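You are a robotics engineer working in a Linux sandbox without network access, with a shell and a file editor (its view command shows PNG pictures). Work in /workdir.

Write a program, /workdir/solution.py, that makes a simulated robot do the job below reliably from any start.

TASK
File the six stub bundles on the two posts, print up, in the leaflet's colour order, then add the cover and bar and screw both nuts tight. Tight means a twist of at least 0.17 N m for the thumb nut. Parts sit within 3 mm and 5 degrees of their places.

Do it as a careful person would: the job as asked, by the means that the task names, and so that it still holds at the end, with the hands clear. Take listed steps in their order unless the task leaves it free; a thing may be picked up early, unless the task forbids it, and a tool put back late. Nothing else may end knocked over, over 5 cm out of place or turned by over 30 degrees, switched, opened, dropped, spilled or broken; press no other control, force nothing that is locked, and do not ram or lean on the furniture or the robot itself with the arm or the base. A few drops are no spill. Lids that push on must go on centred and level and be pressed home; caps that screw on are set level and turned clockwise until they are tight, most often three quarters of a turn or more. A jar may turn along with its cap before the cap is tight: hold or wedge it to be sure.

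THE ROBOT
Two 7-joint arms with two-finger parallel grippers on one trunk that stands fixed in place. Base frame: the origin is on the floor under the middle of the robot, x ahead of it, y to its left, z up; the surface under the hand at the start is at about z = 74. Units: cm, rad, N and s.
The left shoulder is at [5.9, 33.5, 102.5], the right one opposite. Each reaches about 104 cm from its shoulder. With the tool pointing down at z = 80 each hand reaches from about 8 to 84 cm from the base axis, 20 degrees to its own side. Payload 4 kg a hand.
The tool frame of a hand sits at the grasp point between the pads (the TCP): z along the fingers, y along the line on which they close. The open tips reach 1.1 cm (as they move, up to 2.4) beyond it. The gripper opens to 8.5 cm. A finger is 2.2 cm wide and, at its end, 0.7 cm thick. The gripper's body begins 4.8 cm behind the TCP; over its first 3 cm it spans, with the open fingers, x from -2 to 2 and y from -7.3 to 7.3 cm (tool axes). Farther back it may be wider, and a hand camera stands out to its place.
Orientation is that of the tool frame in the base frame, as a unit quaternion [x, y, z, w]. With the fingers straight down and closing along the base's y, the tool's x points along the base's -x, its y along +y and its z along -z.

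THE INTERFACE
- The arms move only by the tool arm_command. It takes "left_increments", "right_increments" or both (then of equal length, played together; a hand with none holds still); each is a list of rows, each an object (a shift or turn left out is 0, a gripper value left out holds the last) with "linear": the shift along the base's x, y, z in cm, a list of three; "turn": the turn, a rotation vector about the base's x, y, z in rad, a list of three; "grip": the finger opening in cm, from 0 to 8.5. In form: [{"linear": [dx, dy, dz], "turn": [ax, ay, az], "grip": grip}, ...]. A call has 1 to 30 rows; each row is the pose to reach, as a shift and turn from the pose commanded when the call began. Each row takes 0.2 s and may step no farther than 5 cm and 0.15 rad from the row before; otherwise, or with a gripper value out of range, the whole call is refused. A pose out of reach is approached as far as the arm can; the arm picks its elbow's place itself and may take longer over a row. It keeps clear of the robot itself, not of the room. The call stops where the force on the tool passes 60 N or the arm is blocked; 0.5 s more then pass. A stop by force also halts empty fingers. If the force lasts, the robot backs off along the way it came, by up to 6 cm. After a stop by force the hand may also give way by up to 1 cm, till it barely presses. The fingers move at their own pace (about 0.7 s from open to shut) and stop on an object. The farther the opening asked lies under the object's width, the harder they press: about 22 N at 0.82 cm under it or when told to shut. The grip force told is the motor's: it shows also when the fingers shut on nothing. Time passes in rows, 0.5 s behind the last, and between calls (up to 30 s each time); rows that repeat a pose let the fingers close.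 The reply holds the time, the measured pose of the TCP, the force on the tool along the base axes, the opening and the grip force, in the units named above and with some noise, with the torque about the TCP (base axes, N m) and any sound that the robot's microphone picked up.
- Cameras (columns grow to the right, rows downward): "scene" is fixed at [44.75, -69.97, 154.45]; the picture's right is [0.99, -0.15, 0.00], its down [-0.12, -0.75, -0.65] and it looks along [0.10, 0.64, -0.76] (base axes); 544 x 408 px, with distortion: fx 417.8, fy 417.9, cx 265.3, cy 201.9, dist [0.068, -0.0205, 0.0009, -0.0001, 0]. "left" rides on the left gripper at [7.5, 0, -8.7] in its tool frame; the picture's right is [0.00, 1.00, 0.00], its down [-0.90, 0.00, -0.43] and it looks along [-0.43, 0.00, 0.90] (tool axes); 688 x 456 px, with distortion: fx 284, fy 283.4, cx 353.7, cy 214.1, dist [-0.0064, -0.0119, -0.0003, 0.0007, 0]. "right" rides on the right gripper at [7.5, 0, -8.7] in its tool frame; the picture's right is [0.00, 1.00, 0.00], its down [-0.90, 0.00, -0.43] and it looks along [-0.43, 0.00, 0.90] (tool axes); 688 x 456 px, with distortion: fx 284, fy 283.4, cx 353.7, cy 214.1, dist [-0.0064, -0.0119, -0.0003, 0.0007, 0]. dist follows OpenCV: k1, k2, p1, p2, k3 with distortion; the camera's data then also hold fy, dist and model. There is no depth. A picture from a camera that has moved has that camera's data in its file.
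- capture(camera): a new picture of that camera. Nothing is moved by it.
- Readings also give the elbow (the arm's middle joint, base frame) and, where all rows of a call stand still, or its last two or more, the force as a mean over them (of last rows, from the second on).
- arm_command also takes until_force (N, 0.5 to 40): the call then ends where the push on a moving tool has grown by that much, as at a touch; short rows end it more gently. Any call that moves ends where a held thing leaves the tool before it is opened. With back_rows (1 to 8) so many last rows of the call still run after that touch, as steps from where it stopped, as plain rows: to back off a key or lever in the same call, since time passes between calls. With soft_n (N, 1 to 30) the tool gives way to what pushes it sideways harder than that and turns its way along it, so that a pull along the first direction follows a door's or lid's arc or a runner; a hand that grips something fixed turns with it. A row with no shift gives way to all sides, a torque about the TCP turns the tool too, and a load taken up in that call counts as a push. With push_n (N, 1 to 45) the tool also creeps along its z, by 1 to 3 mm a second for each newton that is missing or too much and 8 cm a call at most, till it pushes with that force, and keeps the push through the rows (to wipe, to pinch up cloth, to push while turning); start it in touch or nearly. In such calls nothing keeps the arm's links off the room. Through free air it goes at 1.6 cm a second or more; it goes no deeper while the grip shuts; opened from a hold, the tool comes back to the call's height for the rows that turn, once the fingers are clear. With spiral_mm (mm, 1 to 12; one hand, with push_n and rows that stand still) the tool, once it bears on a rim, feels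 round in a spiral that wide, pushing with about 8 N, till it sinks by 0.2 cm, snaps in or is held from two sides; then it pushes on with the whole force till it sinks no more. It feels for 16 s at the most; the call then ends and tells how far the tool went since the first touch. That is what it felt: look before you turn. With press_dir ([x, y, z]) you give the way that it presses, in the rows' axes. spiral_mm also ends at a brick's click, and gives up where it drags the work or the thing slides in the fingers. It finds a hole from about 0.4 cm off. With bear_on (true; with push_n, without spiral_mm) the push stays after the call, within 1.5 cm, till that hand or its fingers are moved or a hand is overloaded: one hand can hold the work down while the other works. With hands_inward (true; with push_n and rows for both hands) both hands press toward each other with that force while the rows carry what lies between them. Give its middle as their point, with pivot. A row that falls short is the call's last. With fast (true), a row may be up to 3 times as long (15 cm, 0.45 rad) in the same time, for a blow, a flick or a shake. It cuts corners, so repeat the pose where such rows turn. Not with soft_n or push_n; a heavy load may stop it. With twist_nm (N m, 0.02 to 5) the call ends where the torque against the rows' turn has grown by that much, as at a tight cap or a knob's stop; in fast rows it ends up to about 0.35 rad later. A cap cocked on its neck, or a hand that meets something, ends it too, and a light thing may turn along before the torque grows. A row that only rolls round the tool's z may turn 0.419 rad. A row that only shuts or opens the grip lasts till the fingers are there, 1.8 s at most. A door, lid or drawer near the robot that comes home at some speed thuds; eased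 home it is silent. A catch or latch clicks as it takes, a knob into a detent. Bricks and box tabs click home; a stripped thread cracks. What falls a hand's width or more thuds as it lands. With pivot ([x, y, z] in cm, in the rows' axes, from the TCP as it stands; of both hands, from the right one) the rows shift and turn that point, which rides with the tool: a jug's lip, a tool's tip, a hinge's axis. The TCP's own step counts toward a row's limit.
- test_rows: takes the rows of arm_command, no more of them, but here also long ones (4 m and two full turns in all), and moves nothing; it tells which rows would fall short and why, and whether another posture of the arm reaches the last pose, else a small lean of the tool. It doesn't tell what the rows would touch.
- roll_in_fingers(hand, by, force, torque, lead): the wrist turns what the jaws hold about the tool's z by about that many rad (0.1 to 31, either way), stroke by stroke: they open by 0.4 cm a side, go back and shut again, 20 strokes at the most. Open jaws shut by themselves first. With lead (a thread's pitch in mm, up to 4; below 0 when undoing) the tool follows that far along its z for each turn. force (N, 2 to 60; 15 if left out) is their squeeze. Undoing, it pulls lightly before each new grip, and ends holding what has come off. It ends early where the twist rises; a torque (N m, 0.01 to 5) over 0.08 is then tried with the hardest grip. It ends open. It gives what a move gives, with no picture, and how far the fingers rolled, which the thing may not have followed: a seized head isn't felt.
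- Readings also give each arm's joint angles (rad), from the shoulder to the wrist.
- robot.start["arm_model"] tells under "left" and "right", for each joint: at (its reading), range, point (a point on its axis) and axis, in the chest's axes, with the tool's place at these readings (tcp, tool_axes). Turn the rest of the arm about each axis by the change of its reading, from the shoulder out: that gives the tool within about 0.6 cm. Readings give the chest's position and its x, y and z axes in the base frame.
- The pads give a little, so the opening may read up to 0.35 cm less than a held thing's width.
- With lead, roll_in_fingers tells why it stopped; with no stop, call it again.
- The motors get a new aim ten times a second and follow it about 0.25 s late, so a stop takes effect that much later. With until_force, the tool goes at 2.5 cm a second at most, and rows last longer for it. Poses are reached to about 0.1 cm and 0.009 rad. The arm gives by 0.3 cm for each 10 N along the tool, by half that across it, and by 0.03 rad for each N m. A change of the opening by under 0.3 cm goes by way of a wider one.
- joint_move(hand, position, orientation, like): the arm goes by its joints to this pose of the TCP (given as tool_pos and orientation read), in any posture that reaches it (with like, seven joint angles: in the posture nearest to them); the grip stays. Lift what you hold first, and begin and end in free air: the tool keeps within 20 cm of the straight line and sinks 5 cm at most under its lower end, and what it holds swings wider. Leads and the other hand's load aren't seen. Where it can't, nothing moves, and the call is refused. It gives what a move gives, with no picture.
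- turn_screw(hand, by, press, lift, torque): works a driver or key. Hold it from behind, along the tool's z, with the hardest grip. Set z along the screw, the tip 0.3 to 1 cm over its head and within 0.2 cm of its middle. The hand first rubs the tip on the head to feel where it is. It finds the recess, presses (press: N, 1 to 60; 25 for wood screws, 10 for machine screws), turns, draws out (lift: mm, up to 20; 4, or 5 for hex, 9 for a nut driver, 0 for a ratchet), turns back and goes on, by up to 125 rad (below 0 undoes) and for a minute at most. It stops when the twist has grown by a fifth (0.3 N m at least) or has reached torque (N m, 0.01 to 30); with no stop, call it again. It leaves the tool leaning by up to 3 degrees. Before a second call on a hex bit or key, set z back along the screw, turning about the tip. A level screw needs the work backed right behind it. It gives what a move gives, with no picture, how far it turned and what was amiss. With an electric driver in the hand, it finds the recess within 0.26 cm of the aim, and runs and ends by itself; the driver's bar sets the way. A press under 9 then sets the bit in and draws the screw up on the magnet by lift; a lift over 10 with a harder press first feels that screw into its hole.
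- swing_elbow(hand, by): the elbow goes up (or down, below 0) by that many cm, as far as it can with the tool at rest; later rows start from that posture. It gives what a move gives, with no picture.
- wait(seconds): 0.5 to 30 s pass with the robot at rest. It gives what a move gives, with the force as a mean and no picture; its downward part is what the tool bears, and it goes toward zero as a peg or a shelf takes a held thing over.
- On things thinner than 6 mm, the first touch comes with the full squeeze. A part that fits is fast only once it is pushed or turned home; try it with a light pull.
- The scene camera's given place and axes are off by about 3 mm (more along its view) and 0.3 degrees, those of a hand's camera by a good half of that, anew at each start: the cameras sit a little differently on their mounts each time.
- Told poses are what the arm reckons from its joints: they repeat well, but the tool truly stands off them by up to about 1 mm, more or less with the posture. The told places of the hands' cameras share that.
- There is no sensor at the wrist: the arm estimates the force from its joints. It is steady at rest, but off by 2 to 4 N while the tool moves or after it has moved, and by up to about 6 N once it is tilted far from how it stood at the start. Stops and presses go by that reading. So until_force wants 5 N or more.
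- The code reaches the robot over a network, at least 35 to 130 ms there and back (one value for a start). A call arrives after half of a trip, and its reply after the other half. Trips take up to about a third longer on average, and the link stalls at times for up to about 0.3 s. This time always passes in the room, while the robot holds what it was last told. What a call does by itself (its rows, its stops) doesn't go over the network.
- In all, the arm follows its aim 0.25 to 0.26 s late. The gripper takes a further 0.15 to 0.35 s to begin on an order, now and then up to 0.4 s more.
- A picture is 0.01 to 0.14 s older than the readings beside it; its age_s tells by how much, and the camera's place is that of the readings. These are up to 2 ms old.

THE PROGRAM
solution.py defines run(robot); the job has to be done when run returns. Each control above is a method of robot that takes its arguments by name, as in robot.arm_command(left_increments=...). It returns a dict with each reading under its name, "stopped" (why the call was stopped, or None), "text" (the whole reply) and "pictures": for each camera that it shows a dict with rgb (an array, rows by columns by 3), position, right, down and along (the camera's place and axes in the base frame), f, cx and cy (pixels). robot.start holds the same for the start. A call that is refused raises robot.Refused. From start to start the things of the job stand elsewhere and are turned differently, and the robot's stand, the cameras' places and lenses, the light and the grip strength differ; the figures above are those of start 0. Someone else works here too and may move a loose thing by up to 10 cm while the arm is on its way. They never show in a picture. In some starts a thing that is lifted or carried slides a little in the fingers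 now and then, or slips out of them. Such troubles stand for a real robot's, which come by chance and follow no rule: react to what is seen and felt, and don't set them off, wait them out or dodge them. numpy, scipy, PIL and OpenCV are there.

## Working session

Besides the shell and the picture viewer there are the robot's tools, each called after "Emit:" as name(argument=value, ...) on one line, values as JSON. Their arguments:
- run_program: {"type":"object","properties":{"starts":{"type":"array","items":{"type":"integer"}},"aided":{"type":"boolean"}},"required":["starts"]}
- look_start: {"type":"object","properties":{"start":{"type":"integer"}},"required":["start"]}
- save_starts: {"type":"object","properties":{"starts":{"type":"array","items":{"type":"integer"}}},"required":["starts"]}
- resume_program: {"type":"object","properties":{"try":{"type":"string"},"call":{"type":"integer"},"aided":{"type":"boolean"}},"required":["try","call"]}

Start 0 reads:
time_s: 0.0
left_tool_pos: [41.39, 20.07, 109.36]
left_orientation: [0.0, 1.0, 0.0, 0.0]
left_force: [0.0, 0.0, 0.0]
left_torque: [0.0, 0.0, 0.0]
left_width: 8.51
left_grip_force: 0.1
left_joint angles: [-0.161, 0.202, -0.632, 1.52, 0.12, 1.459, 2.667]
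left_elbow: [13.9, 34.9, 143.79]
right_tool_pos: [44.56, -11.01, 107.42]
right_orientation: [-0.001, 1.0, 0.0, 0.0]
right_force: [0.0, 0.0, 0.0]
right_torque: [0.0, 0.0, 0.0]
right_width: 8.51
right_grip_force: 0.0
right_joint angles: [0.187, 0.363, -0.489, 1.367, 0.168, 1.454, 2.475]
right_elbow: [20.51, -30.87, 141.9]
chest position: [0.01, 0.01, 102.48]
chest axes: [[1.0, 0.0, 0.0], [0.0, 1.0, 0.0], [0.0, 0.0, 1.0]]
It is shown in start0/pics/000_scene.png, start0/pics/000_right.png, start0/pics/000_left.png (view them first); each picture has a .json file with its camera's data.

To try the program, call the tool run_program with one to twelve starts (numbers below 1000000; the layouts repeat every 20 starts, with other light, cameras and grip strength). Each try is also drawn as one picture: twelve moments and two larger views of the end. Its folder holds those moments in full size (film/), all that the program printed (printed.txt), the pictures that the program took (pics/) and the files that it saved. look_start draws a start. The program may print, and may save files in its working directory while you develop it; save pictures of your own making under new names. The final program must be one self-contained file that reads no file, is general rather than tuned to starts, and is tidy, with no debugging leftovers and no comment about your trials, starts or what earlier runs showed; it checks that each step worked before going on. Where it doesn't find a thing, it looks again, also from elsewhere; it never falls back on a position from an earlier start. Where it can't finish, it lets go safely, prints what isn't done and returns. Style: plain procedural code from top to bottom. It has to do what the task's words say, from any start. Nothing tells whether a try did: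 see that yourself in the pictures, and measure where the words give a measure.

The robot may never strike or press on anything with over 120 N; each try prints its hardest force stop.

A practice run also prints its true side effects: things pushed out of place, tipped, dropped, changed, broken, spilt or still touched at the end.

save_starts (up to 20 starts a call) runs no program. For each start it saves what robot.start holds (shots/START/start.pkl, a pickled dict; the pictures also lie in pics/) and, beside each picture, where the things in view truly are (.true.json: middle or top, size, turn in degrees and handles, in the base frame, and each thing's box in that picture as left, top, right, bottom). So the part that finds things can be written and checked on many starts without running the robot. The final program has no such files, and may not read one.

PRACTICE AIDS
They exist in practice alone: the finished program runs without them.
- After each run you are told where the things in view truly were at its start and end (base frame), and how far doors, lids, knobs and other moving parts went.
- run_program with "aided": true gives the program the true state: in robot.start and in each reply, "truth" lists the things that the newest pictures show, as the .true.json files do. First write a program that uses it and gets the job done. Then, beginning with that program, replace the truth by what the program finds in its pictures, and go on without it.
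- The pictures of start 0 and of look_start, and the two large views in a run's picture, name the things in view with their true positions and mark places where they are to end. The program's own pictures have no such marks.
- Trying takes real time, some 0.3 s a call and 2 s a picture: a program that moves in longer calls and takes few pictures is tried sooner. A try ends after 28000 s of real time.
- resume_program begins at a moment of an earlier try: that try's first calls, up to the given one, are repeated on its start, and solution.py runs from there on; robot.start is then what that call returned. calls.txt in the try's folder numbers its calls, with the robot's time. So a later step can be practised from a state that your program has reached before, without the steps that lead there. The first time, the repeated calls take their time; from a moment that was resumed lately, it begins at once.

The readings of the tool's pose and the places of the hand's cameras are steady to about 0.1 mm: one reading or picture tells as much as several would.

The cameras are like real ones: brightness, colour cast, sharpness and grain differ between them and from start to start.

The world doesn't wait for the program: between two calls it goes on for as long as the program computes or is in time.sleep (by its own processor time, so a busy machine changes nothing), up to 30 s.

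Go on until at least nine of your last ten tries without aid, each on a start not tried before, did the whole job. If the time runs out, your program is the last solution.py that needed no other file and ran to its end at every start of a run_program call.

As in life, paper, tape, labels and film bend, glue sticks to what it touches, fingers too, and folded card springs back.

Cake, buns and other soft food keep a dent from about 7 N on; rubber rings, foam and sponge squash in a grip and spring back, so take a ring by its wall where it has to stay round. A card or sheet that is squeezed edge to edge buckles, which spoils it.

```bash
cd /workdir; ls -laR . | head -50; cat start0/pics/*.json; nproc; free -g; python3 -V
```

```text
.:
total 16
drwxr-xr-x  4 agent agent 4096 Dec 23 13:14 .
drwxr-xr-x 22 root  root  4096 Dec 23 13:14 ..
drwxr-xr-x  2 agent agent 4096 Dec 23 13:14 pics
drwxr-xr-x  3 agent agent 4096 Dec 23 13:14 start0

./pics:
total 8
drwxr-xr-x 2 agent agent 4096 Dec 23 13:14 .
drwxr-xr-x 4 agent agent 4096 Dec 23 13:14 ..

./start0:
total 12
drwxr-xr-x 3 agent agent 4096 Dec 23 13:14 .
drwxr-xr-x 4 agent agent 4096 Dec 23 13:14 ..
drwxr-xr-x 2 agent agent 4096 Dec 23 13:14 pics

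./start0/pics:
total 1116
drwxr-xr-x 2 agent agent   4096 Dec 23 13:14 .
drwxr-xr-x 3 agent agent   4096 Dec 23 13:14 ..
-rw-r--r-- 1 agent agent    271 Jan  1  1970 000_left.json
-rw-r--r-- 1 agent agent 352615 Jan  1  1970 000_left.png
-rw-r--r-- 1 agent agent    273 Jan  1  1970 000_right.json
-rw-r--r-- 1 agent agent 413682 Jan  1  1970 000_right.png
-rw-r--r-- 1 agent agent    275 Jan  1  1970 000_scene.json
-rw-r--r-- 1 agent agent 348845 Jan  1  1970 000_scene.png
{"position": [33.91, 19.87, 118.11], "right": [-0.0009, 1.0, 0.0002], "down": [0.903, 0.0008, 0.4298], "along": [0.4298, 0.0006, -0.903], "f": 284.0, "cx": 353.7, "cy": 214.1, "fy": 283.4, "dist": [-0.0064, -0.0119, -0.0003, 0.0007, 0], "model": "radial", "age_s": 0.055}{"position": [37.13, -11.03, 116.05], "right": [-0.0027, 1.0, -0.0004], "down": [0.903, 0.0026, 0.4296], "along": [0.4296, 0.0008, -0.903], "f": 284.0, "cx": 353.7, "cy": 214.1, "fy": 283.4, "dist": [-0.0064, -0.0119, -0.0003, 0.0007, 0], "model": "radial", "age_s": 0.039}{"position": [44.75, -69.97, 154.45], "right": [0.9884, -0.1521, 0.0], "down": [-0.1159, -0.7535, -0.6472], "along": [0.0984, 0.6396, -0.7623], "f": 417.8, "cx": 265.3, "cy": 201.9, "fy": 417.9, "dist": [0.068, -0.0205, 0.0009, -0.0001, 0], "model": "radial", "age_s": 0.024}2
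               total        used        free      shared  buff/cache   available
Mem:               3           0           3           0           0           3
Swap:              0           0           0
Python 3.13.15
```

View /workdir/start0/pics/000_scene.png

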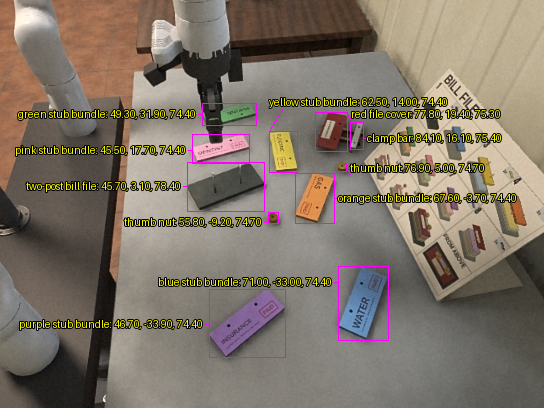

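View /workdir/start0/pics/000_right.png

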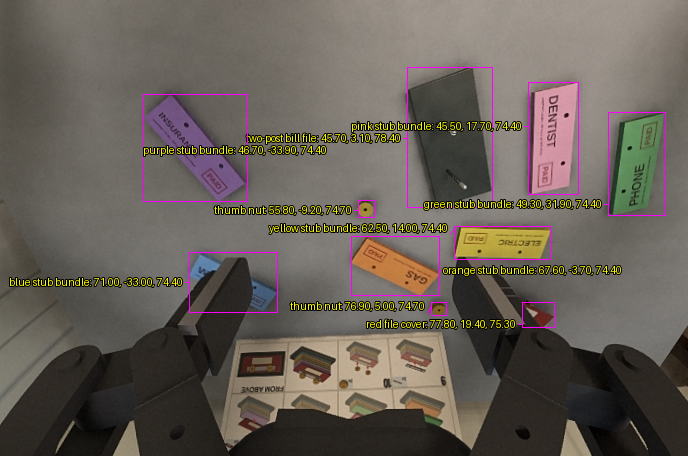

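View /workdir/start0/pics/000_left.png

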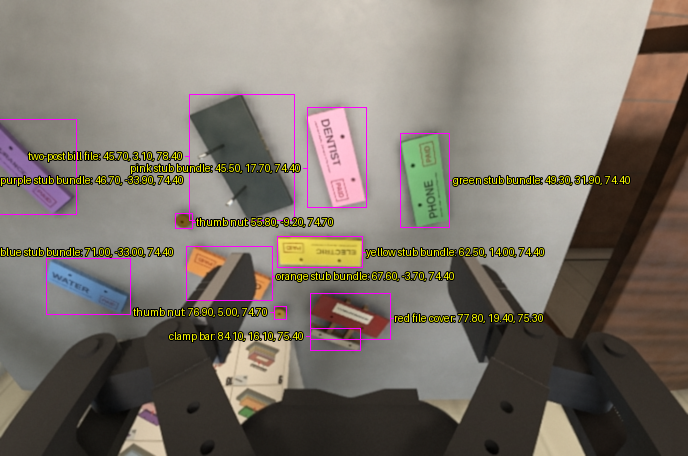

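Emit:
save_starts(starts=[0,1,2,3,4,5,6,7,8,9,10,11,12,13,14,15,16,17,18,19])

```text
shots/0: start.pkl, pics/000_scene.true.json, pics/000_right.true.json, pics/000_left.true.json
shots/1: start.pkl, pics/000_scene.true.json, pics/000_right.true.json, pics/000_left.true.json
shots/2: start.pkl, pics/000_scene.true.json, pics/000_right.true.json, pics/000_left.true.json
shots/3: start.pkl, pics/000_scene.true.json, pics/000_right.true.json, pics/000_left.true.json
shots/4: start.pkl, pics/000_scene.true.json, pics/000_right.true.json, pics/000_left.true.json
shots/5: start.pkl, pics/000_scene.true.json, pics/000_right.true.json, pics/000_left.true.json
shots/6: start.pkl, pics/000_scene.true.json, pics/000_right.true.json, pics/000_left.true.json
shots/7: start.pkl, pics/000_scene.true.json, pics/000_right.true.json, pics/000_left.true.json
shots/8: start.pkl, pics/000_scene.true.json, pics/000_right.true.json, pics/000_left.true.json
shots/9: start.pkl, pics/000_scene.true.json, pics/000_right.true.json, pics/000_left.true.json
shots/10: start.pkl, pics/000_scene.true.json, pics/000_right.true.json, pics/000_left.true.json
shots/11: start.pkl, pics/000_scene.true.json, pics/000_right.true.json, pics/000_left.true.json
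shots/12: start.pkl, pics/000_scene.true.json, pics/000_right.true.json, pics/000_left.true.json
shots/13: start.pkl, pics/000_scene.true.json, pics/000_right.true.json, pics/000_left.true.json
shots/14: start.pkl, pics/000_scene.true.json, pics/000_right.true.json, pics/000_left.true.json
shots/15: start.pkl, pics/000_scene.true.json, pics/000_right.true.json, pics/000_left.true.json
shots/16: start.pkl, pics/000_scene.true.json, pics/000_right.true.json, pics/000_left.true.json
shots/17: start.pkl, pics/000_scene.true.json, pics/000_right.true.json, pics/000_left.true.json
shots/18: start.pkl, pics/000_scene.true.json, pics/000_right.true.json, pics/000_left.true.json
shots/19: start.pkl, pics/000_scene.true.json, pics/000_right.true.json, pics/000_left.true.json
```

```bash
cd /workdir; ls -R shots/0; cat shots/0/pics/000_scene.true.json; echo; python3 -c "
import pickle
d=pickle.load(open('shots/0/start.pkl','rb'))
for k,v in d.items():
    if k=='pictures':
        for c,p in v.items(): print(c,{a:(b if a!='rgb' else b.shape) for a,b in p.items()})
    else: print(k,v)
"; pip list 2>/dev/null
```

```text
shots/0:
pics
start.pkl

shots/0/pics:
000_left.json
000_left.png
000_left.true.json
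000_right.json
000_right.png
000_right.true.json
000_scene.json
000_scene.png
000_scene.true.json
{"time_s": 0.0, "things": [{"name": "two-post bill file", "centre": [45.7, 3.1, 78.4], "size": [18.0, 8.5, 8.8], "yaw": -161.0, "tilt": 0, "foot_top_z": [74.0, 82.8], "box": [187, 162, 264, 211]}, {"name": "blue stub bundle", "centre": [71.0, -33.0, 74.4], "size": [15.0, 5.6, 0.9], "yaw": 55.0, "tilt": 0, "foot_top_z": [74.0, 74.9], "box": [338, 266, 388, 340]}, {"name": "yellow stub bundle", "centre": [62.5, 14.0, 74.4], "size": [15.0, 5.6, 0.9], "yaw": -92.0, "tilt": 0, "foot_top_z": [74.0, 74.9], "box": [269, 131, 297, 172]}, {"name": "orange stub bundle", "centre": [67.6, -3.7, 74.4], "size": [15.0, 5.6, 0.9], "yaw": -120.0, "tilt": 0, "foot_top_z": [74.0, 74.9], "box": [295, 173, 334, 223]}, {"name": "green stub bundle", "centre": [49.3, 31.9, 74.4], "size": [15.0, 5.6, 0.9], "yaw": -165.0, "tilt": 0, "foot_top_z": [74.0, 74.9], "box": [202, 103, 256, 125]}, {"name": "pink stub bundle", "centre": [45.5, 17.7, 74.4], "size": [15.0, 5.6, 0.9], "yaw": 13.0, "tilt": 0, "foot_top_z": [74.0, 74.9], "box": [192, 134, 249, 163]}, {"name": "purple stub bundle", "centre": [46.7, -33.9, 74.4], "size": [15.0, 5.6, 0.9], "yaw": 32.0, "tilt": 0, "foot_top_z": [74.0, 74.9], "box": [209, 289, 285, 357]}, {"name": "red file cover", "centre": [77.8, 19.4, 75.3], "size": [15.4, 5.8, 0.3], "yaw": -117.0, "tilt": 0, "foot_top_z": [75.2, 75.5], "box": [315, 112, 347, 151]}, {"name": "clamp bar", "centre": [84.1, 16.1, 75.4], "size": [11.0, 1.6, 0.5], "yaw": -117.0, "tilt": 0, "foot_top_z": [75.2, 75.7], "box": [350, 122, 363, 149]}, {"name": "thumb nut", "centre": [76.9, 5.0, 74.7], "size": [2.5, 2.5, 1.4], "yaw": -15.0, "tilt": 0, "foot_top_z": [74.0, 75.4], "box": [337, 163, 346, 171]}, {"name":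 "thumb nut", "centre": [55.8, -9.2, 74.7], "size": [2.5, 2.5, 1.4], "yaw": 117.0, "tilt": 0, "foot_top_z": [74.0, 75.4], "box": [268, 212, 278, 223]}]}
stopped None
text time_s: 0.0
left_tool_pos: [41.39, 20.07, 109.36]
left_orientation: [0.0, 1.0, 0.0, 0.0]
left_force: [0.0, 0.0, 0.0]
left_torque: [0.0, 0.0, 0.0]
left_width: 8.51
left_grip_force: 0.1
left_joint angles: [-0.161, 0.202, -0.632, 1.52, 0.12, 1.459, 2.667]
left_elbow: [13.9, 34.9, 143.79]
right_tool_pos: [44.56, -11.01, 107.42]
right_orientation: [-0.001, 1.0, 0.0, 0.0]
right_force: [0.0, 0.0, 0.0]
right_torque: [0.0, 0.0, 0.0]
right_width: 8.51
right_grip_force: 0.0
right_joint angles: [0.187, 0.363, -0.489, 1.367, 0.168, 1.454, 2.475]
right_elbow: [20.51, -30.87, 141.9]
chest position: [0.01, 0.01, 102.48]
chest axes: [[1.0, 0.0, 0.0], [0.0, 1.0, 0.0], [0.0, 0.0, 1.0]]
time_s 0.0
left_tool_pos [41.39, 20.07, 109.36]
left_orientation [0.0, 1.0, 0.0, 0.0]
left_force [0.0, 0.0, 0.0]
left_torque [0.0, 0.0, 0.0]
left_width 8.51
left_grip_force 0.1
left_joint angles [-0.161, 0.202, -0.632, 1.52, 0.12, 1.459, 2.667]
left_elbow [13.9, 34.9, 143.79]
right_tool_pos [44.56, -11.01, 107.42]
right_orientation [-0.001, 1.0, 0.0, 0.0]
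right_force [0.0, 0.0, 0.0]
right_torque [0.0, 0.0, 0.0]
right_width 8.51
right_grip_force 0.0
right_joint angles [0.187, 0.363, -0.489, 1.367, 0.168, 1.454, 2.475]
right_elbow [20.51, -30.87, 141.9]
chest position [0.01, 0.01, 102.48]
chest axes [[1.0, 0.0, 0.0], [0.0, 1.0, 0.0], [0.0, 0.0, 1.0]]
scene {'position': array([ 44.75, -69.97, 154.45]), 'right': array([ 0.9884, -0.1521,  0.    ]), 'down': array([-0.1159, -0.7535, -0.6472]), 'along': array([ 0.0984,  0.6396, -0.7623]), 'f': 417.8, 'cx': 265.3, 'cy': 201.9, 'fy': 417.9, 'dist': array([ 0.068 , -0.0205,  0.0009, -0.0001,  0.    ]), 'model': 'radial', 'age_s': 0.024, 'rgb': (408, 544, 3)}
right {'position': array([ 37.13, -11.03, 116.05]), 'right': array([-2.7e-03,  1.0e+00, -4.0e-04]), 'down': array([0.903 , 0.0026, 0.4296]), 'along': array([ 4.296e-01,  8.000e-04, -9.030e-01]), 'f': 284.0, 'cx': 353.7, 'cy': 214.1, 'fy': 283.4, 'dist': array([-0.0064, -0.0119, -0.0003,  0.0007,  0.    ]), 'model': 'radial', 'age_s': 0.039, 'rgb': (456, 688, 3)}
left {'position': array([ 33.91,  19.87, 118.11]), 'right': array([-9.e-04,  1.e+00,  2.e-04]), 'down': array([9.030e-01, 8.000e-04, 4.298e-01]), 'along': array([ 4.298e-01,  6.000e-04, -9.030e-01]), 'f': 284.0, 'cx': 353.7, 'cy': 214.1, 'fy': 283.4, 'dist': array([-0.0064, -0.0119, -0.0003,  0.0007,  0.    ]), 'model': 'radial', 'age_s': 0.055, 'rgb': (456, 688, 3)}
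arm_model {'left': {'at': [-0.15987, 0.20316, -0.63129, 1.51966, 0.12008, 1.4584, 2.66616], 'range': [[-3.05433, 3.05433], [-2.19911, 2.19911], [-3.05433, 3.05433], [0.03491, 2.53073], [-3.05433, 3.05433], [-2.04204, 2.04204], [-3.05433, 3.05433]], 'point': [[6.0, 33.0, -12.84], [5.91, 33.53, 0.0], [10.0, 34.84, 20.61], [13.91, 34.94, 41.29], [32.04, 24.9, 39.02], [41.39, 20.07, 37.83], [41.38, 20.05, 21.08]], 'axis': [[0.0, 0.0, -1.0], [-0.1591, 0.9873, 0.0], [0.1991, 0.0321, 0.9794], [0.4423, 0.8889, -0.1191], [0.8835, -0.4547, -0.1125], [0.4576, 0.8892, -0.0001], [-0.0004, 0.0001, -1.0]], 'slides': [False, False, False, False, False, False, False], 'tcp': [41.38, 20.06, 6.88], 'tool_axes': [[-1.0, -0.0002, 0.0004], [-0.0002, 1.0, 0.0001], [-0.0004, 0.0001, -1.0]]}, 'right': {'at': [0.18745, 0.36233, -0.48817, 1.36624, 0.16808, 1.45456, 2.4754], 'range': [[-3.05433, 3.05433], [-2.19911, 2.19911], [-3.05433, 3.05433], [0.03491, 2.53073], [-3.05433, 3.05433], [-2.04204, 2.04204], [-3.05433, 3.05433]], 'point': [[6.0, -33.0, -12.84], [6.1, -33.53, 0.0], [13.55, -32.77, 19.67], [20.49, -30.88, 39.45], [36.36, -17.55, 37.13], [44.61, -11.02, 35.89], [44.59, -11.01, 19.15]], 'axis': [[0.0, 0.0, 1.0], [-0.1863, 0.9825, 0.0], [-0.3482, -0.066, -0.9351], [-0.5954, 0.7861, 0.1662], [-0.7797, -0.6152, 0.1166], [-0.6194, 0.7851, 0.0001], [0.0006, 0.0004, 1.0]], 'slides': [False, False, False, False, False, False, False], 'tcp': [44.58, -11.02, 4.94], 'tool_axes': [[-1.0, -0.0018, 0.0006], [-0.0018, 1.0, -0.0004], [-0.0006, -0.0004, -1.0]]}}
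```

Emit:
look_start(start=1)

```text
time_s: 0.0
left_tool_pos: [43.96, 13.54, 109.88]
left_orientation: [-0.001, 1.0, 0.0, 0.0]
left_force: [0.0, 0.0, 0.0]
left_torque: [0.0, 0.0, 0.0]
left_width: 8.52
left_grip_force: 0.0
left_joint angles: [0.117, 0.314, -0.51, 1.354, 0.152, 1.511, 2.527]
left_elbow: [18.69, 32.09, 142.6]
right_tool_pos: [47.74, -25.87, 102.13]
right_orientation: [-0.001, 1.0, 0.0, 0.0]
right_force: [0.0, 0.0, 0.0]
right_torque: [0.0, 0.0, 0.0]
right_width: 8.52
right_grip_force: 0.1
right_joint angles: [-0.583, 0.579, -1.234, 1.555, 0.552, 1.401, 2.449]
right_elbow: [24.31, -46.19, 137.99]
chest position: [0.01, 0.01, 102.48]
chest axes: [[1.0, 0.0, 0.0], [0.0, 1.0, 0.0], [0.0, 0.0, 1.0]]
pictures: runs/002_start1/pics/000_scene.png, runs/002_start1/pics/000_right.png, runs/002_start1/pics/000_left.png
```

```bash
cd /workdir; mkdir -p tmp; python3 -c "
import pickle,cv2,numpy as np
print(cv2.__version__,np.__version__)
for k in range(0,20,6):
    ims=[]
    for s in range(k,k+6):
        if s<20:
            d=pickle.load(open(f'shots/{s}/start.pkl','rb'))
            im=d['pictures']['scene']['rgb'][:,:,::-1].copy()
            im=cv2.resize(im,(544,408))
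            cv2.putText(im,str(s),(5,25),0,1,(0,255,255),2)
        else: im=np.zeros((408,544,3),np.uint8)
        ims.append(im)
    cv2.imwrite(f'tmp/sc{k}.png',np.vstack([np.hstack(ims[:3]),np.hstack(ims[3:])]))
import json
for s in range(20):
    T={}
    for c in ['scene','left','right']:
        for t in json.load(open(f'shots/{s}/pics/000_{c}.true.json'))['things']:
            T[(t['name'],tuple(t['centre']))]=t
    d=pickle.load(open(f'shots/{s}/start.pkl','rb'))
    print(s,d['left_tool_pos'],d['right_tool_pos'],d['pictures']['scene']['position'],[ (p['rgb'].shape[:2],p['f']) for p in d['pictures'].values()])
    if s<4:
      for t in T.values(): print('   ',t['name'],t['centre'],t['size'],t['yaw'],t['tilt'],t['foot_top_z'])
"

```

```text
4.12.0 2.3.5
0 [41.39, 20.07, 109.36] [44.56, -11.01, 107.42] [ 44.75 -69.97 154.45] [((408, 544), 417.8), ((456, 688), 284.0), ((456, 688), 284.0)]
    two-post bill file [45.7, 3.1, 78.4] [18.0, 8.5, 8.8] -161.0 0 [74.0, 82.8]
    blue stub bundle [71.0, -33.0, 74.4] [15.0, 5.6, 0.9] 55.0 0 [74.0, 74.9]
    yellow stub bundle [62.5, 14.0, 74.4] [15.0, 5.6, 0.9] -92.0 0 [74.0, 74.9]
    orange stub bundle [67.6, -3.7, 74.4] [15.0, 5.6, 0.9] -120.0 0 [74.0, 74.9]
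    green stub bundle [49.3, 31.9, 74.4] [15.0, 5.6, 0.9] -165.0 0 [74.0, 74.9]
    pink stub bundle [45.5, 17.7, 74.4] [15.0, 5.6, 0.9] 13.0 0 [74.0, 74.9]
    purple stub bundle [46.7, -33.9, 74.4] [15.0, 5.6, 0.9] 32.0 0 [74.0, 74.9]
    red file cover [77.8, 19.4, 75.3] [15.4, 5.8, 0.3] -117.0 0 [75.2, 75.5]
    clamp bar [84.1, 16.1, 75.4] [11.0, 1.6, 0.5] -117.0 0 [75.2, 75.7]
    thumb nut [76.9, 5.0, 74.7] [2.5, 2.5, 1.4] -15.0 0 [74.0, 75.4]
    thumb nut [55.8, -9.2, 74.7] [2.5, 2.5, 1.4] 117.0 0 [74.0, 75.4]
1 [43.96, 13.54, 109.88] [47.74, -25.87, 102.13] [  4.61  97.61 166.46] [((408, 544), 547.3), ((456, 688), 284.0), ((456, 688), 284.0)]
    two-post bill file [72.0, -9.6, 78.4] [18.0, 8.5, 8.8] 168.0 0 [74.0, 82.8]
    blue stub bundle [34.5, -34.0, 74.4] [15.0, 5.6, 0.9] 37.0 0 [74.0, 74.9]
    yellow stub bundle [56.9, 11.9, 74.4] [15.0, 5.6, 0.9] -86.0 0 [74.0, 74.9]
    orange stub bundle [68.5, -23.9, 74.4] [15.0, 5.6, 0.9] -33.0 0 [74.0, 74.9]
    green stub bundle [59.9, 32.3, 74.4] [15.0, 5.6, 0.9] -66.0 0 [74.0, 74.9]
    pink stub bundle [43.4, 12.4, 74.4] [15.0, 5.6, 0.9] -75.0 0 [74.0, 74.9]
    purple stub bundle [46.0, -9.2, 74.4] [15.0, 5.6, 0.9] -161.0 0 [74.0, 74.9]
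    red file cover [71.6, 15.8, 75.3] [15.4, 5.8, 0.3] -96.0 0 [75.2, 75.5]
    clamp bar [78.6, 15.0, 75.4] [11.0, 1.6, 0.5] -96.0 0 [75.2, 75.7]
    thumb nut [57.8, -39.6, 74.7] [2.5, 2.5, 1.4] 72.0 0 [74.0, 75.4]
    thumb nut [69.6, -37.8, 74.7] [2.5, 2.5, 1.4] -121.0 0 [74.0, 75.4]
2 [49.8, 21.6, 100.56] [47.28, -26.87, 100.71] [-21.58  67.37 227.03] [((408, 544), 547.3), ((456, 688), 284.0), ((456, 688), 284.0)]
    two-post bill file [51.3, -29.3, 78.4] [18.0, 8.5, 8.8] 2.0 0 [74.0, 82.8]
    blue stub bundle [65.8, -47.3, 74.4] [15.0, 5.6, 0.9] 163.0 0 [74.0, 74.9]
    yellow stub bundle [55.9, 23.3, 74.4] [15.0, 5.6, 0.9] 54.0 0 [74.0, 74.9]
    orange stub bundle [76.3, -32.8, 74.4] [15.0, 5.6, 0.9] 70.0 0 [74.0, 74.9]
    green stub bundle [73.4, 28.7, 74.4] [15.0, 5.6, 0.9] 148.0 0 [74.0, 74.9]
    pink stub bundle [42.8, 3.3, 74.4] [15.0, 5.6, 0.9] 153.0 0 [74.0, 74.9]
    purple stub bundle [70.8, -10.1, 74.4] [15.0, 5.6, 0.9] -81.0 0 [74.0, 74.9]
    red file cover [79.1, 11.9, 75.3] [15.4, 5.8, 0.3] -90.0 0 [75.2, 75.5]
    clamp bar [86.2, 11.9, 75.4] [11.0, 1.6, 0.5] -90.0 0 [75.2, 75.7]
    thumb nut [53.6, -14.5, 74.7] [2.5, 2.5, 1.4] -86.0 0 [74.0, 75.4]
    thumb nut [74.4, -21.0, 74.7] [2.5, 2.5, 1.4] -79.0 0 [74.0, 75.4]
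    cover rest [81.9, 11.9, 74.6] [12.0, 12.0, 1.2] -90.0 0 [74.0, 75.2]
3 [54.43, 30.77, 102.02] [44.28, -12.37, 110.33] [ 25.02 -67.3  157.28] [((408, 544), 375.9), ((456, 688), 284.0), ((456, 688), 284.0)]
    two-post bill file [41.0, 14.6, 78.4] [18.0, 8.5, 8.8] -171.0 0 [74.0, 82.8]
    blue stub bundle [43.4, -36.0, 74.4] [15.0, 5.6, 0.9] 14.0 0 [74.0, 74.9]
    yellow stub bundle [71.8, 33.7, 74.4] [15.0, 5.6, 0.9] -170.0 0 [74.0, 74.9]
    orange stub bundle [66.8, -18.9, 74.4] [15.0, 5.6, 0.9] -36.0 0 [74.0, 74.9]
    green stub bundle [54.5, 34.2, 74.4] [15.0, 5.6, 0.9] -79.0 0 [74.0, 74.9]
    pink stub bundle [44.9, -4.2, 74.4] [15.0, 5.6, 0.9] -11.0 0 [74.0, 74.9]
    purple stub bundle [45.8, -16.4, 74.4] [15.0, 5.6, 0.9] -152.0 0 [74.0, 74.9]
    red file cover [66.2, 16.4, 75.3] [15.4, 5.8, 0.3] -81.0 0 [75.2, 75.5]
    clamp bar [73.2, 17.5, 75.4] [11.0, 1.6, 0.5] -81.0 0 [75.2, 75.7]
    thumb nut [58.2, 8.8, 74.7] [2.5, 2.5, 1.4] -89.0 0 [74.0, 75.4]
    thumb nut [63.0, -40.7, 74.7] [2.5, 2.5, 1.4] 135.0 0 [74.0, 75.4]
    cover rest [69.0, 16.9, 74.6] [12.0, 12.0, 1.2] -81.0 0 [74.0, 75.2]
4 [43.02, 16.2, 110.26] [47.81, -25.91, 105.11] [ 29.5  -69.68 163.38] [((408, 544), 494.5), ((456, 688), 284.0), ((456, 688), 284.0)]
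5 [51.85, 16.23, 102.29] [42.61, -17.31, 110.54] [ 39.95 -76.52 170.37] [((408, 544), 360.5), ((456, 688), 284.0), ((456, 688), 284.0)]
6 [48.72, 35.77, 107.81] [52.11, -15.23, 103.58] [ 11.47  63.03 155.51] [((408, 544), 412.1), ((456, 688), 284.0), ((456, 688), 284.0)]
7 [47.21, 26.89, 101.69] [43.62, -14.71, 106.76] [ 32.99 -54.25 174.9 ] [((408, 544), 377.5), ((456, 688), 284.0), ((456, 688), 284.0)]
8 [43.07, 16.28, 107.6] [44.53, -31.18, 109.39] [ 32.46 -77.67 154.28] [((408, 544), 435.4), ((456, 688), 284.0), ((456, 688), 284.0)]
9 [43.91, 13.69, 106.24] [51.89, -33.01, 100.51] [  6.35 -69.74 198.06] [((408, 544), 533.4), ((456, 688), 284.0), ((456, 688), 284.0)]
10 [41.07, 20.7, 110.85] [50.53, -20.14, 103.2] [ 22.64 -68.94 150.66] [((408, 544), 514.6), ((456, 688), 284.0), ((456, 688), 284.0)]
11 [44.06, 12.94, 105.26] [49.77, -21.96, 101.95] [ 13.8   60.76 153.08] [((408, 544), 547.3), ((456, 688), 284.0), ((456, 688), 284.0)]
12 [48.28, 25.0, 103.29] [40.18, -22.24, 109.88] [ 16.35 -69.1  164.7 ] [((408, 544), 486.5), ((456, 688), 284.0), ((456, 688), 284.0)]
13 [53.17, 39.32, 102.69] [44.2, -12.56, 108.27] [ 14.02  71.77 136.78] [((408, 544), 497.0), ((456, 688), 284.0), ((456, 688), 284.0)]
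14 [49.76, 21.8, 101.36] [41.75, -19.28, 108.52] [ 41.34 -61.96 154.73] [((408, 544), 410.0), ((456, 688), 284.0), ((456, 688), 284.0)]
15 [47.6, 26.2, 103.22] [43.93, -13.56, 108.19] [ 29.64 -64.76 154.35] [((408, 544), 384.0), ((456, 688), 284.0), ((456, 688), 284.0)]
16 [51.06, 18.62, 103.97] [49.29, -22.81, 106.57] [  8.94 129.7  187.94] [((408, 544), 547.3), ((456, 688), 284.0), ((456, 688), 284.0)]
17 [50.17, 46.52, 102.18] [45.08, -9.12, 109.25] [ -0.42  65.78 146.77] [((408, 544), 506.3), ((456, 688), 284.0), ((456, 688), 284.0)]
18 [44.69, 10.65, 110.58] [46.87, -38.58, 103.86] [-13.73  33.98 144.47] [((408, 544), 547.3), ((456, 688), 284.0), ((456, 688), 284.0)]
19 [46.66, 27.81, 101.81] [52.24, -14.77, 101.37] [  7.65 -71.42 150.34] [((408, 544), 547.3), ((456, 688), 284.0), ((456, 688), 284.0)]
```

View /workdir/tmp/sc0.png

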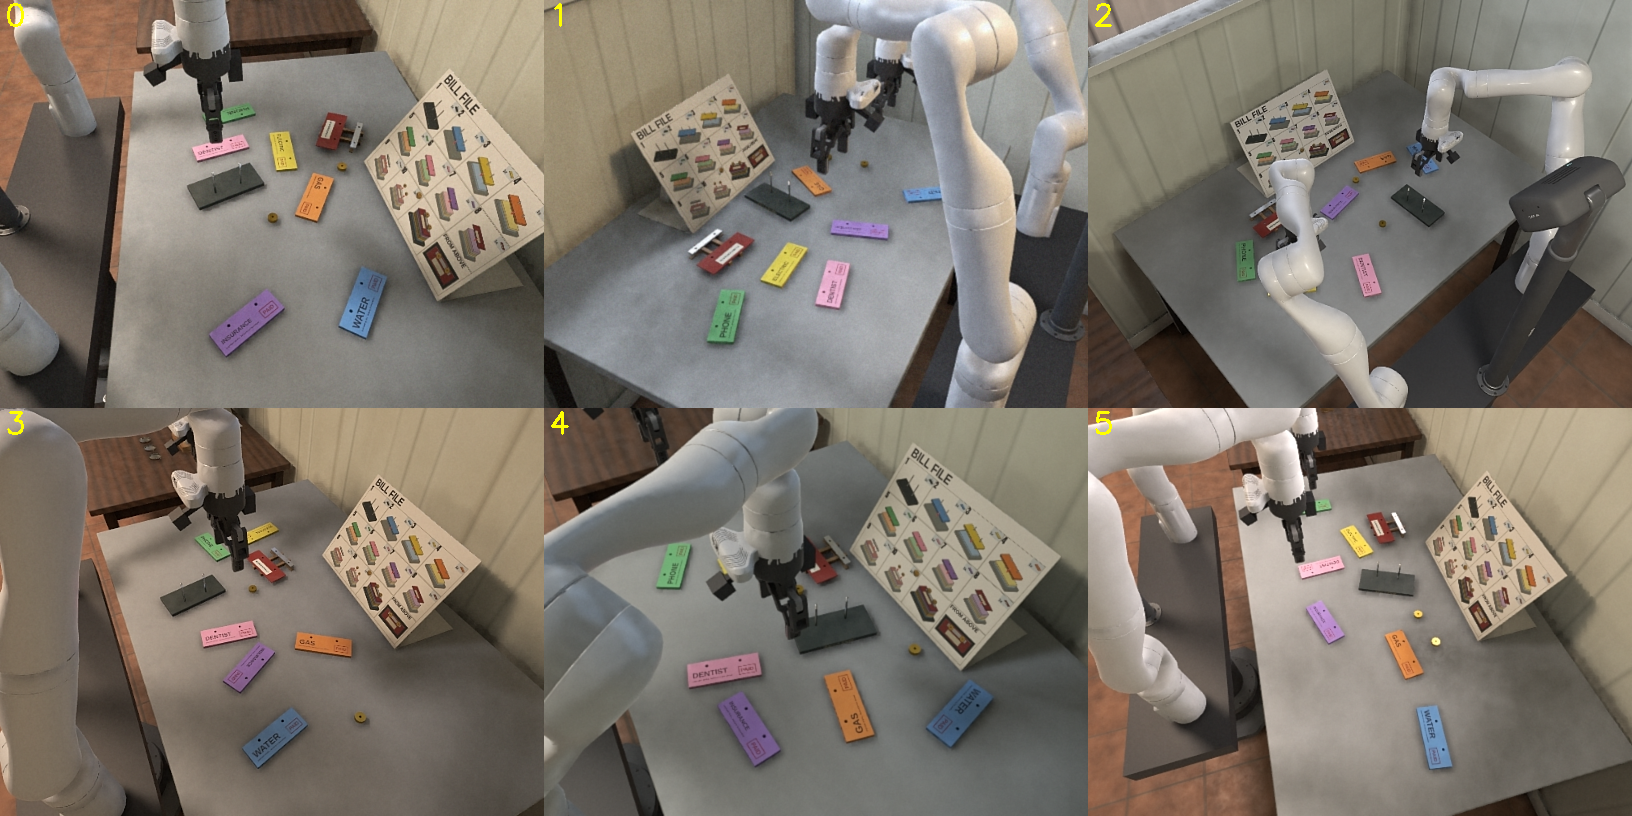

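View /workdir/tmp/sc6.png

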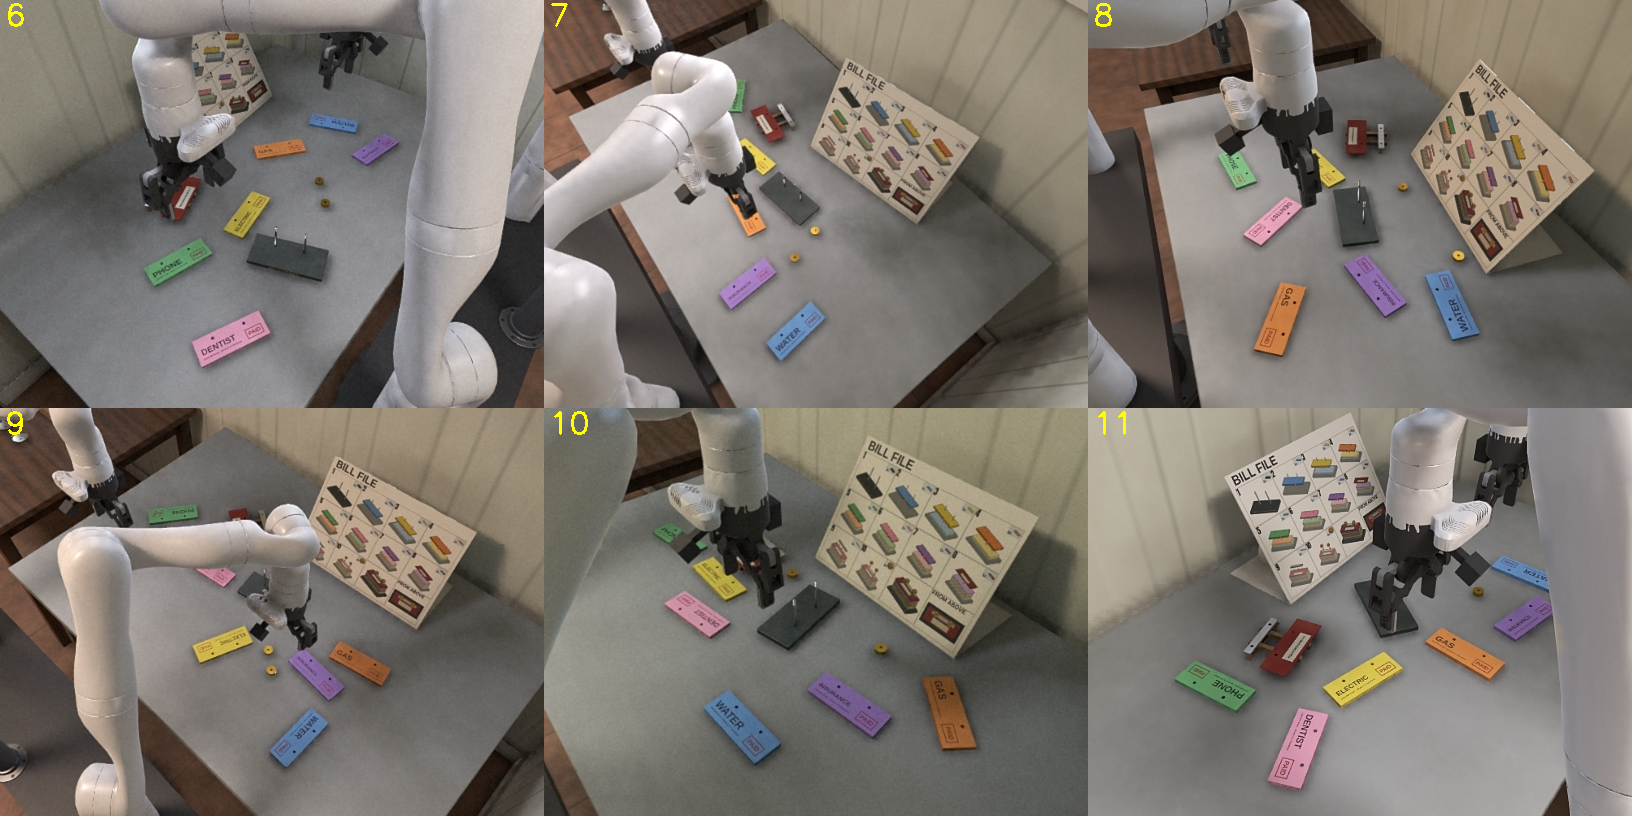

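View /workdir/tmp/sc12.png

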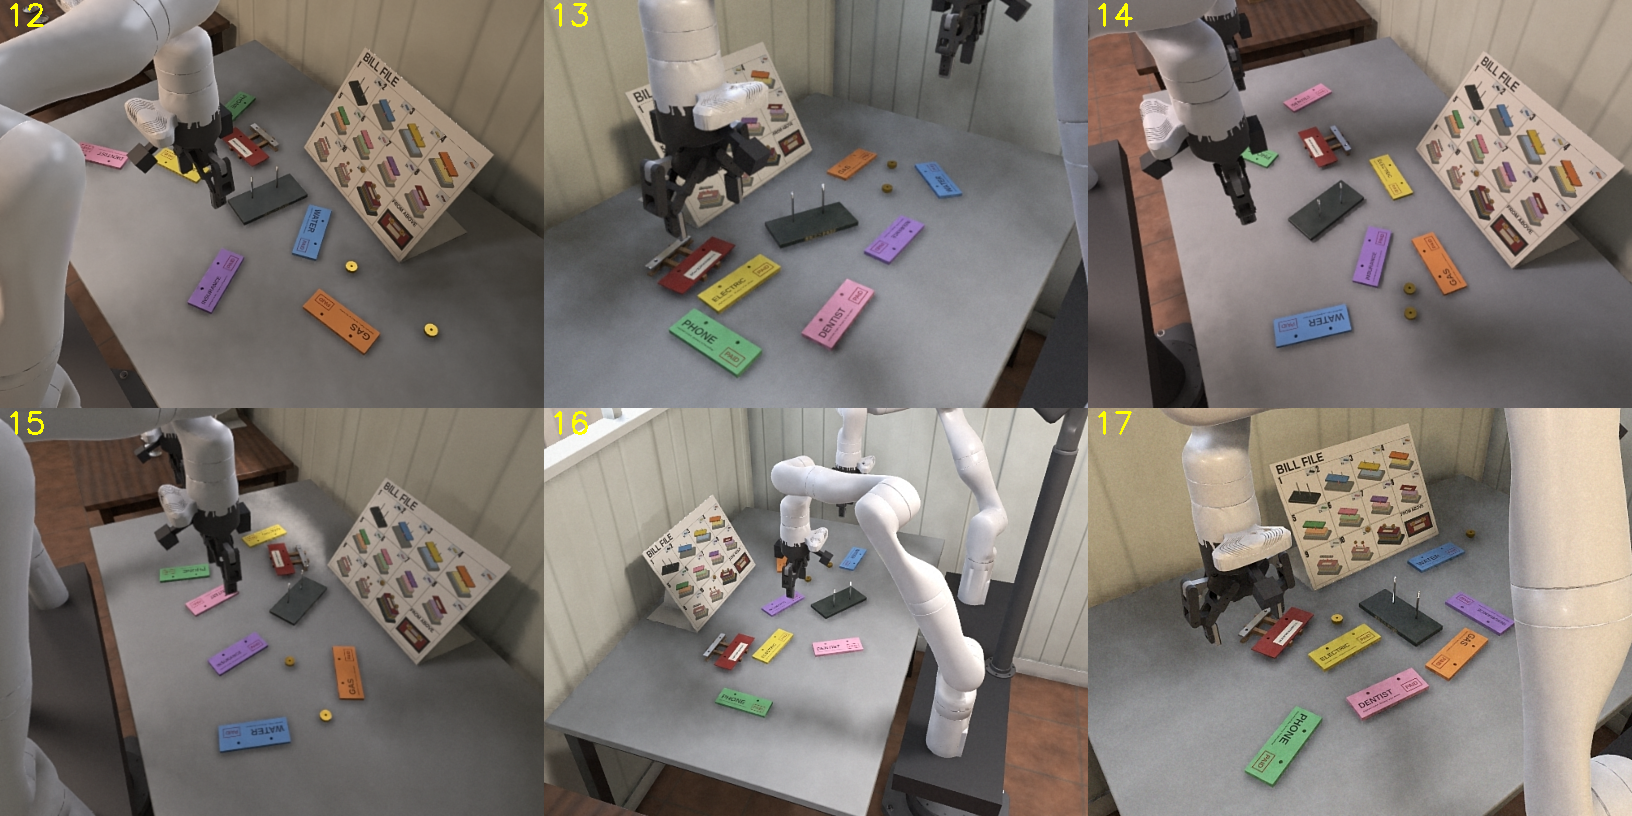

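```bash
cd /workdir; python3 -c "
import json,pickle
for s in range(20):
    T={}
    for c in ['scene','left','right']:
        for t in json.load(open(f'shots/{s}/pics/000_{c}.true.json'))['things']:
            T[(t['name'],tuple(t['centre']))]=t
    print(s,'; '.join('%s %.0f,%.0f,%.1f y%.0f%s'%(t['name'].split()[0][:5],*t['centre'],t['yaw'],' TILT' if t['tilt'] else '') for t in T.values()))
    S=set((t['name'].split()[-1],tuple(t['size'])) for t in T.values())
    if s==2: S0=S
    if s>2 and S-S0: print(S-S0)
"

```

```text
0 two-p 46,3,78.4 y-161; blue 71,-33,74.4 y55; yello 62,14,74.4 y-92; orang 68,-4,74.4 y-120; green 49,32,74.4 y-165; pink 46,18,74.4 y13; purpl 47,-34,74.4 y32; red 78,19,75.3 y-117; clamp 84,16,75.4 y-117; thumb 77,5,74.7 y-15; thumb 56,-9,74.7 y117
1 two-p 72,-10,78.4 y168; blue 34,-34,74.4 y37; yello 57,12,74.4 y-86; orang 68,-24,74.4 y-33; green 60,32,74.4 y-66; pink 43,12,74.4 y-75; purpl 46,-9,74.4 y-161; red 72,16,75.3 y-96; clamp 79,15,75.4 y-96; thumb 58,-40,74.7 y72; thumb 70,-38,74.7 y-121
2 two-p 51,-29,78.4 y2; blue 66,-47,74.4 y163; yello 56,23,74.4 y54; orang 76,-33,74.4 y70; green 73,29,74.4 y148; pink 43,3,74.4 y153; purpl 71,-10,74.4 y-81; red 79,12,75.3 y-90; clamp 86,12,75.4 y-90; thumb 54,-14,74.7 y-86; thumb 74,-21,74.7 y-79; cover 82,12,74.6 y-90
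3 two-p 41,15,78.4 y-171; blue 43,-36,74.4 y14; yello 72,34,74.4 y-170; orang 67,-19,74.4 y-36; green 54,34,74.4 y-79; pink 45,-4,74.4 y-11; purpl 46,-16,74.4 y-152; red 66,16,75.3 y-81; clamp 73,18,75.4 y-81; thumb 58,9,74.7 y-89; thumb 63,-41,74.7 y135; cover 69,17,74.6 y-81
4 two-p 66,-14,78.4 y-11; blue 78,-43,74.4 y-163; yello 58,16,74.4 y177; orang 59,-32,74.4 y77; green 41,22,74.4 y60; pink 40,-12,74.4 y-17; purpl 39,-26,74.4 y-84; red 72,7,75.3 y-90; clamp 79,7,75.4 y-90; thumb 64,0,74.7 y118; thumb 78,-27,74.7 y53
5 two-p 70,-8,78.4 y-24; blue 66,-58,74.4 y-99; yello 66,13,74.4 y-77; orang 67,-34,74.4 y-85; green 53,35,74.4 y-1; pink 51,5,74.4 y-177; purpl 47,-17,74.4 y-74; red 76,17,75.3 y-89; clamp 83,17,75.4 y-89; thumb 76,-22,74.7 y55; thumb 77,-33,74.7 y49; cover 78,17,74.6 y-89
6 two-p 42,16,78.4 y-158; blue 61,-34,74.4 y21; yello 58,12,74.4 y-79; orang 67,-13,74.4 y-128; green 61,34,74.4 y-106; pink 39,40,74.4 y-114; purpl 45,-31,74.4 y-100; red 75,19,75.3 y-66; clamp 82,22,75.4 y-66; thumb 50,-9,74.7 y74; thumb 44,-3,74.7 y151
7 two-p 62,-6,78.4 y-81; blue 41,-38,74.4 y6; yello 61,14,74.4 y-81; orang 49,-2,74.4 y-97; green 70,40,74.4 y52; pink 41,33,74.4 y3; purpl 38,-20,74.4 y4; red 72,22,75.3 y-98; clamp 79,21,75.4 y-98; thumb 52,-22,74.7 y-142; thumb 61,-19,74.7 y-61; cover 75,22,74.6 y-98
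8 two-p 62,-13,78.4 y-105; blue 70,-43,74.4 y80; yello 61,7,74.4 y-77; orang 38,-32,74.4 y-127; green 40,16,74.4 y-84; pink 44,-6,74.4 y-149; purpl 58,-32,74.4 y100; red 75,15,75.3 y-115; clamp 81,12,75.4 y-115; thumb 77,-9,74.7 y-84; thumb 78,-34,74.7 y-180
9 two-p 70,-13,78.4 y-80; blue 45,-45,74.4 y179; yello 50,-14,74.4 y158; orang 70,-44,74.4 y-80; green 72,31,74.4 y144; pink 65,7,74.4 y-84; purpl 60,-37,74.4 y-95; red 82,11,75.3 y-123; clamp 88,7,75.4 y-123; thumb 53,-28,74.7 y33; thumb 56,-24,74.7 y176
10 two-p 70,-7,78.4 y-166; blue 45,-22,74.4 y-86; yello 63,15,74.4 y-91; orang 76,-42,74.4 y-125; green 63,34,74.4 y-81; pink 53,8,74.4 y100; purpl 63,-30,74.4 y-80; red 72,17,75.3 y-90; clamp 79,17,75.4 y-90; thumb 77,5,74.7 y61; thumb 76,-24,74.7 y97
11 two-p 68,-14,78.4 y-32; blue 50,-45,74.4 y1; yello 58,6,74.4 y-102; orang 47,-13,74.4 y178; green 78,25,74.4 y9; pink 56,24,74.4 y115; purpl 42,-30,74.4 y-100; red 74,8,75.3 y-74; clamp 81,10,75.4 y-74; thumb 54,-31,74.7 y-97; thumb 69,-31,74.7 y143; cover 77,9,74.6 y-74
12 two-p 66,-6,78.4 y-7; blue 68,-21,74.4 y-146; yello 55,17,74.4 y109; orang 57,-41,74.4 y101; green 80,28,74.4 y-159; pink 40,33,74.4 y124; purpl 43,-18,74.4 y27; red 72,12,75.3 y-90; clamp 79,12,75.4 y-90; thumb 69,-54,74.7 y-148; thumb 68,-34,74.7 y130; cover 74,12,74.6 y-90
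13 two-p 64,3,78.4 y-118; blue 50,-30,74.4 y-42; yello 64,25,74.4 y-95; orang 71,-24,74.4 y-90; green 58,37,74.4 y-180; pink 45,20,74.4 y-87; purpl 47,-3,74.4 y89; red 73,26,75.3 y-83; clamp 80,27,75.4 y-83; thumb 58,-18,74.7 y-88; thumb 62,-29,74.7 y-163; cover 76,27,74.6 y-83
14 two-p 61,-2,78.4 y-159; blue 47,-28,74.4 y169; yello 80,2,74.4 y-92; orang 78,-26,74.4 y88; green 49,26,74.4 y129; pink 72,42,74.4 y17; purpl 65,-18,74.4 y51; red 66,20,75.3 y-88; clamp 74,20,75.4 y-88; thumb 66,-34,74.7 y-7; thumb 69,-29,74.7 y-137; cover 69,20,74.6 y-88
15 two-p 71,3,78.4 y30; blue 43,-29,74.4 y164; yello 74,36,74.4 y-171; orang 70,-24,74.4 y65; green 44,28,74.4 y166; pink 48,14,74.4 y-166; purpl 48,-7,74.4 y14; red 74,22,75.3 y-103; clamp 80,20,75.4 y-103; thumb 58,-15,74.7 y135; thumb 59,-32,74.7 y175; cover 76,21,74.6 y-103
16 two-p 48,-15,78.4 y55; blue 51,-43,74.4 y85; yello 61,13,74.4 y-101; orang 76,-34,74.4 y-67; green 60,37,74.4 y179; pink 42,7,74.4 y-151; purpl 66,-8,74.4 y-117; red 71,20,75.3 y-93; clamp 78,20,75.4 y-93; thumb 63,-24,74.7 y-136; thumb 58,-36,74.7 y-118; cover 74,20,74.6 y-93
17 two-p 63,6,78.4 y-175; blue 75,-17,74.4 y-91; yello 62,22,74.4 y-87; orang 47,4,74.4 y102; green 49,44,74.4 y115; pink 47,23,74.4 y-96; purpl 53,-9,74.4 y6; red 73,30,75.3 y-64; clamp 79,33,75.4 y-64; thumb 78,-32,74.7 y-98; thumb 70,18,74.7 y-72; cover 76,31,74.6 y-64
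18 two-p 62,-26,78.4 y-91; blue 38,-50,74.4 y-77; yello 64,-4,74.4 y-97; orang 72,-45,74.4 y-92; green 59,16,74.4 y-58; pink 53,-3,74.4 y94; purpl 43,-26,74.4 y-169; red 77,-2,75.3 y-104; clamp 84,-4,75.4 y-104; thumb 74,-18,74.7 y113; thumb 77,-25,74.7 y-73
19 two-p 61,-8,78.4 y-93; blue 62,-43,74.4 y82; yello 82,25,74.4 y55; orang 61,-29,74.4 y-4; green 50,35,74.4 y88; pink 78,-12,74.4 y-90; purpl 44,-2,74.4 y71; red 59,20,75.3 y-92; clamp 66,20,75.4 y-92; thumb 63,6,74.7 y26; thumb 40,-35,74.7 y123; cover 62,20,74.6 y-92
```

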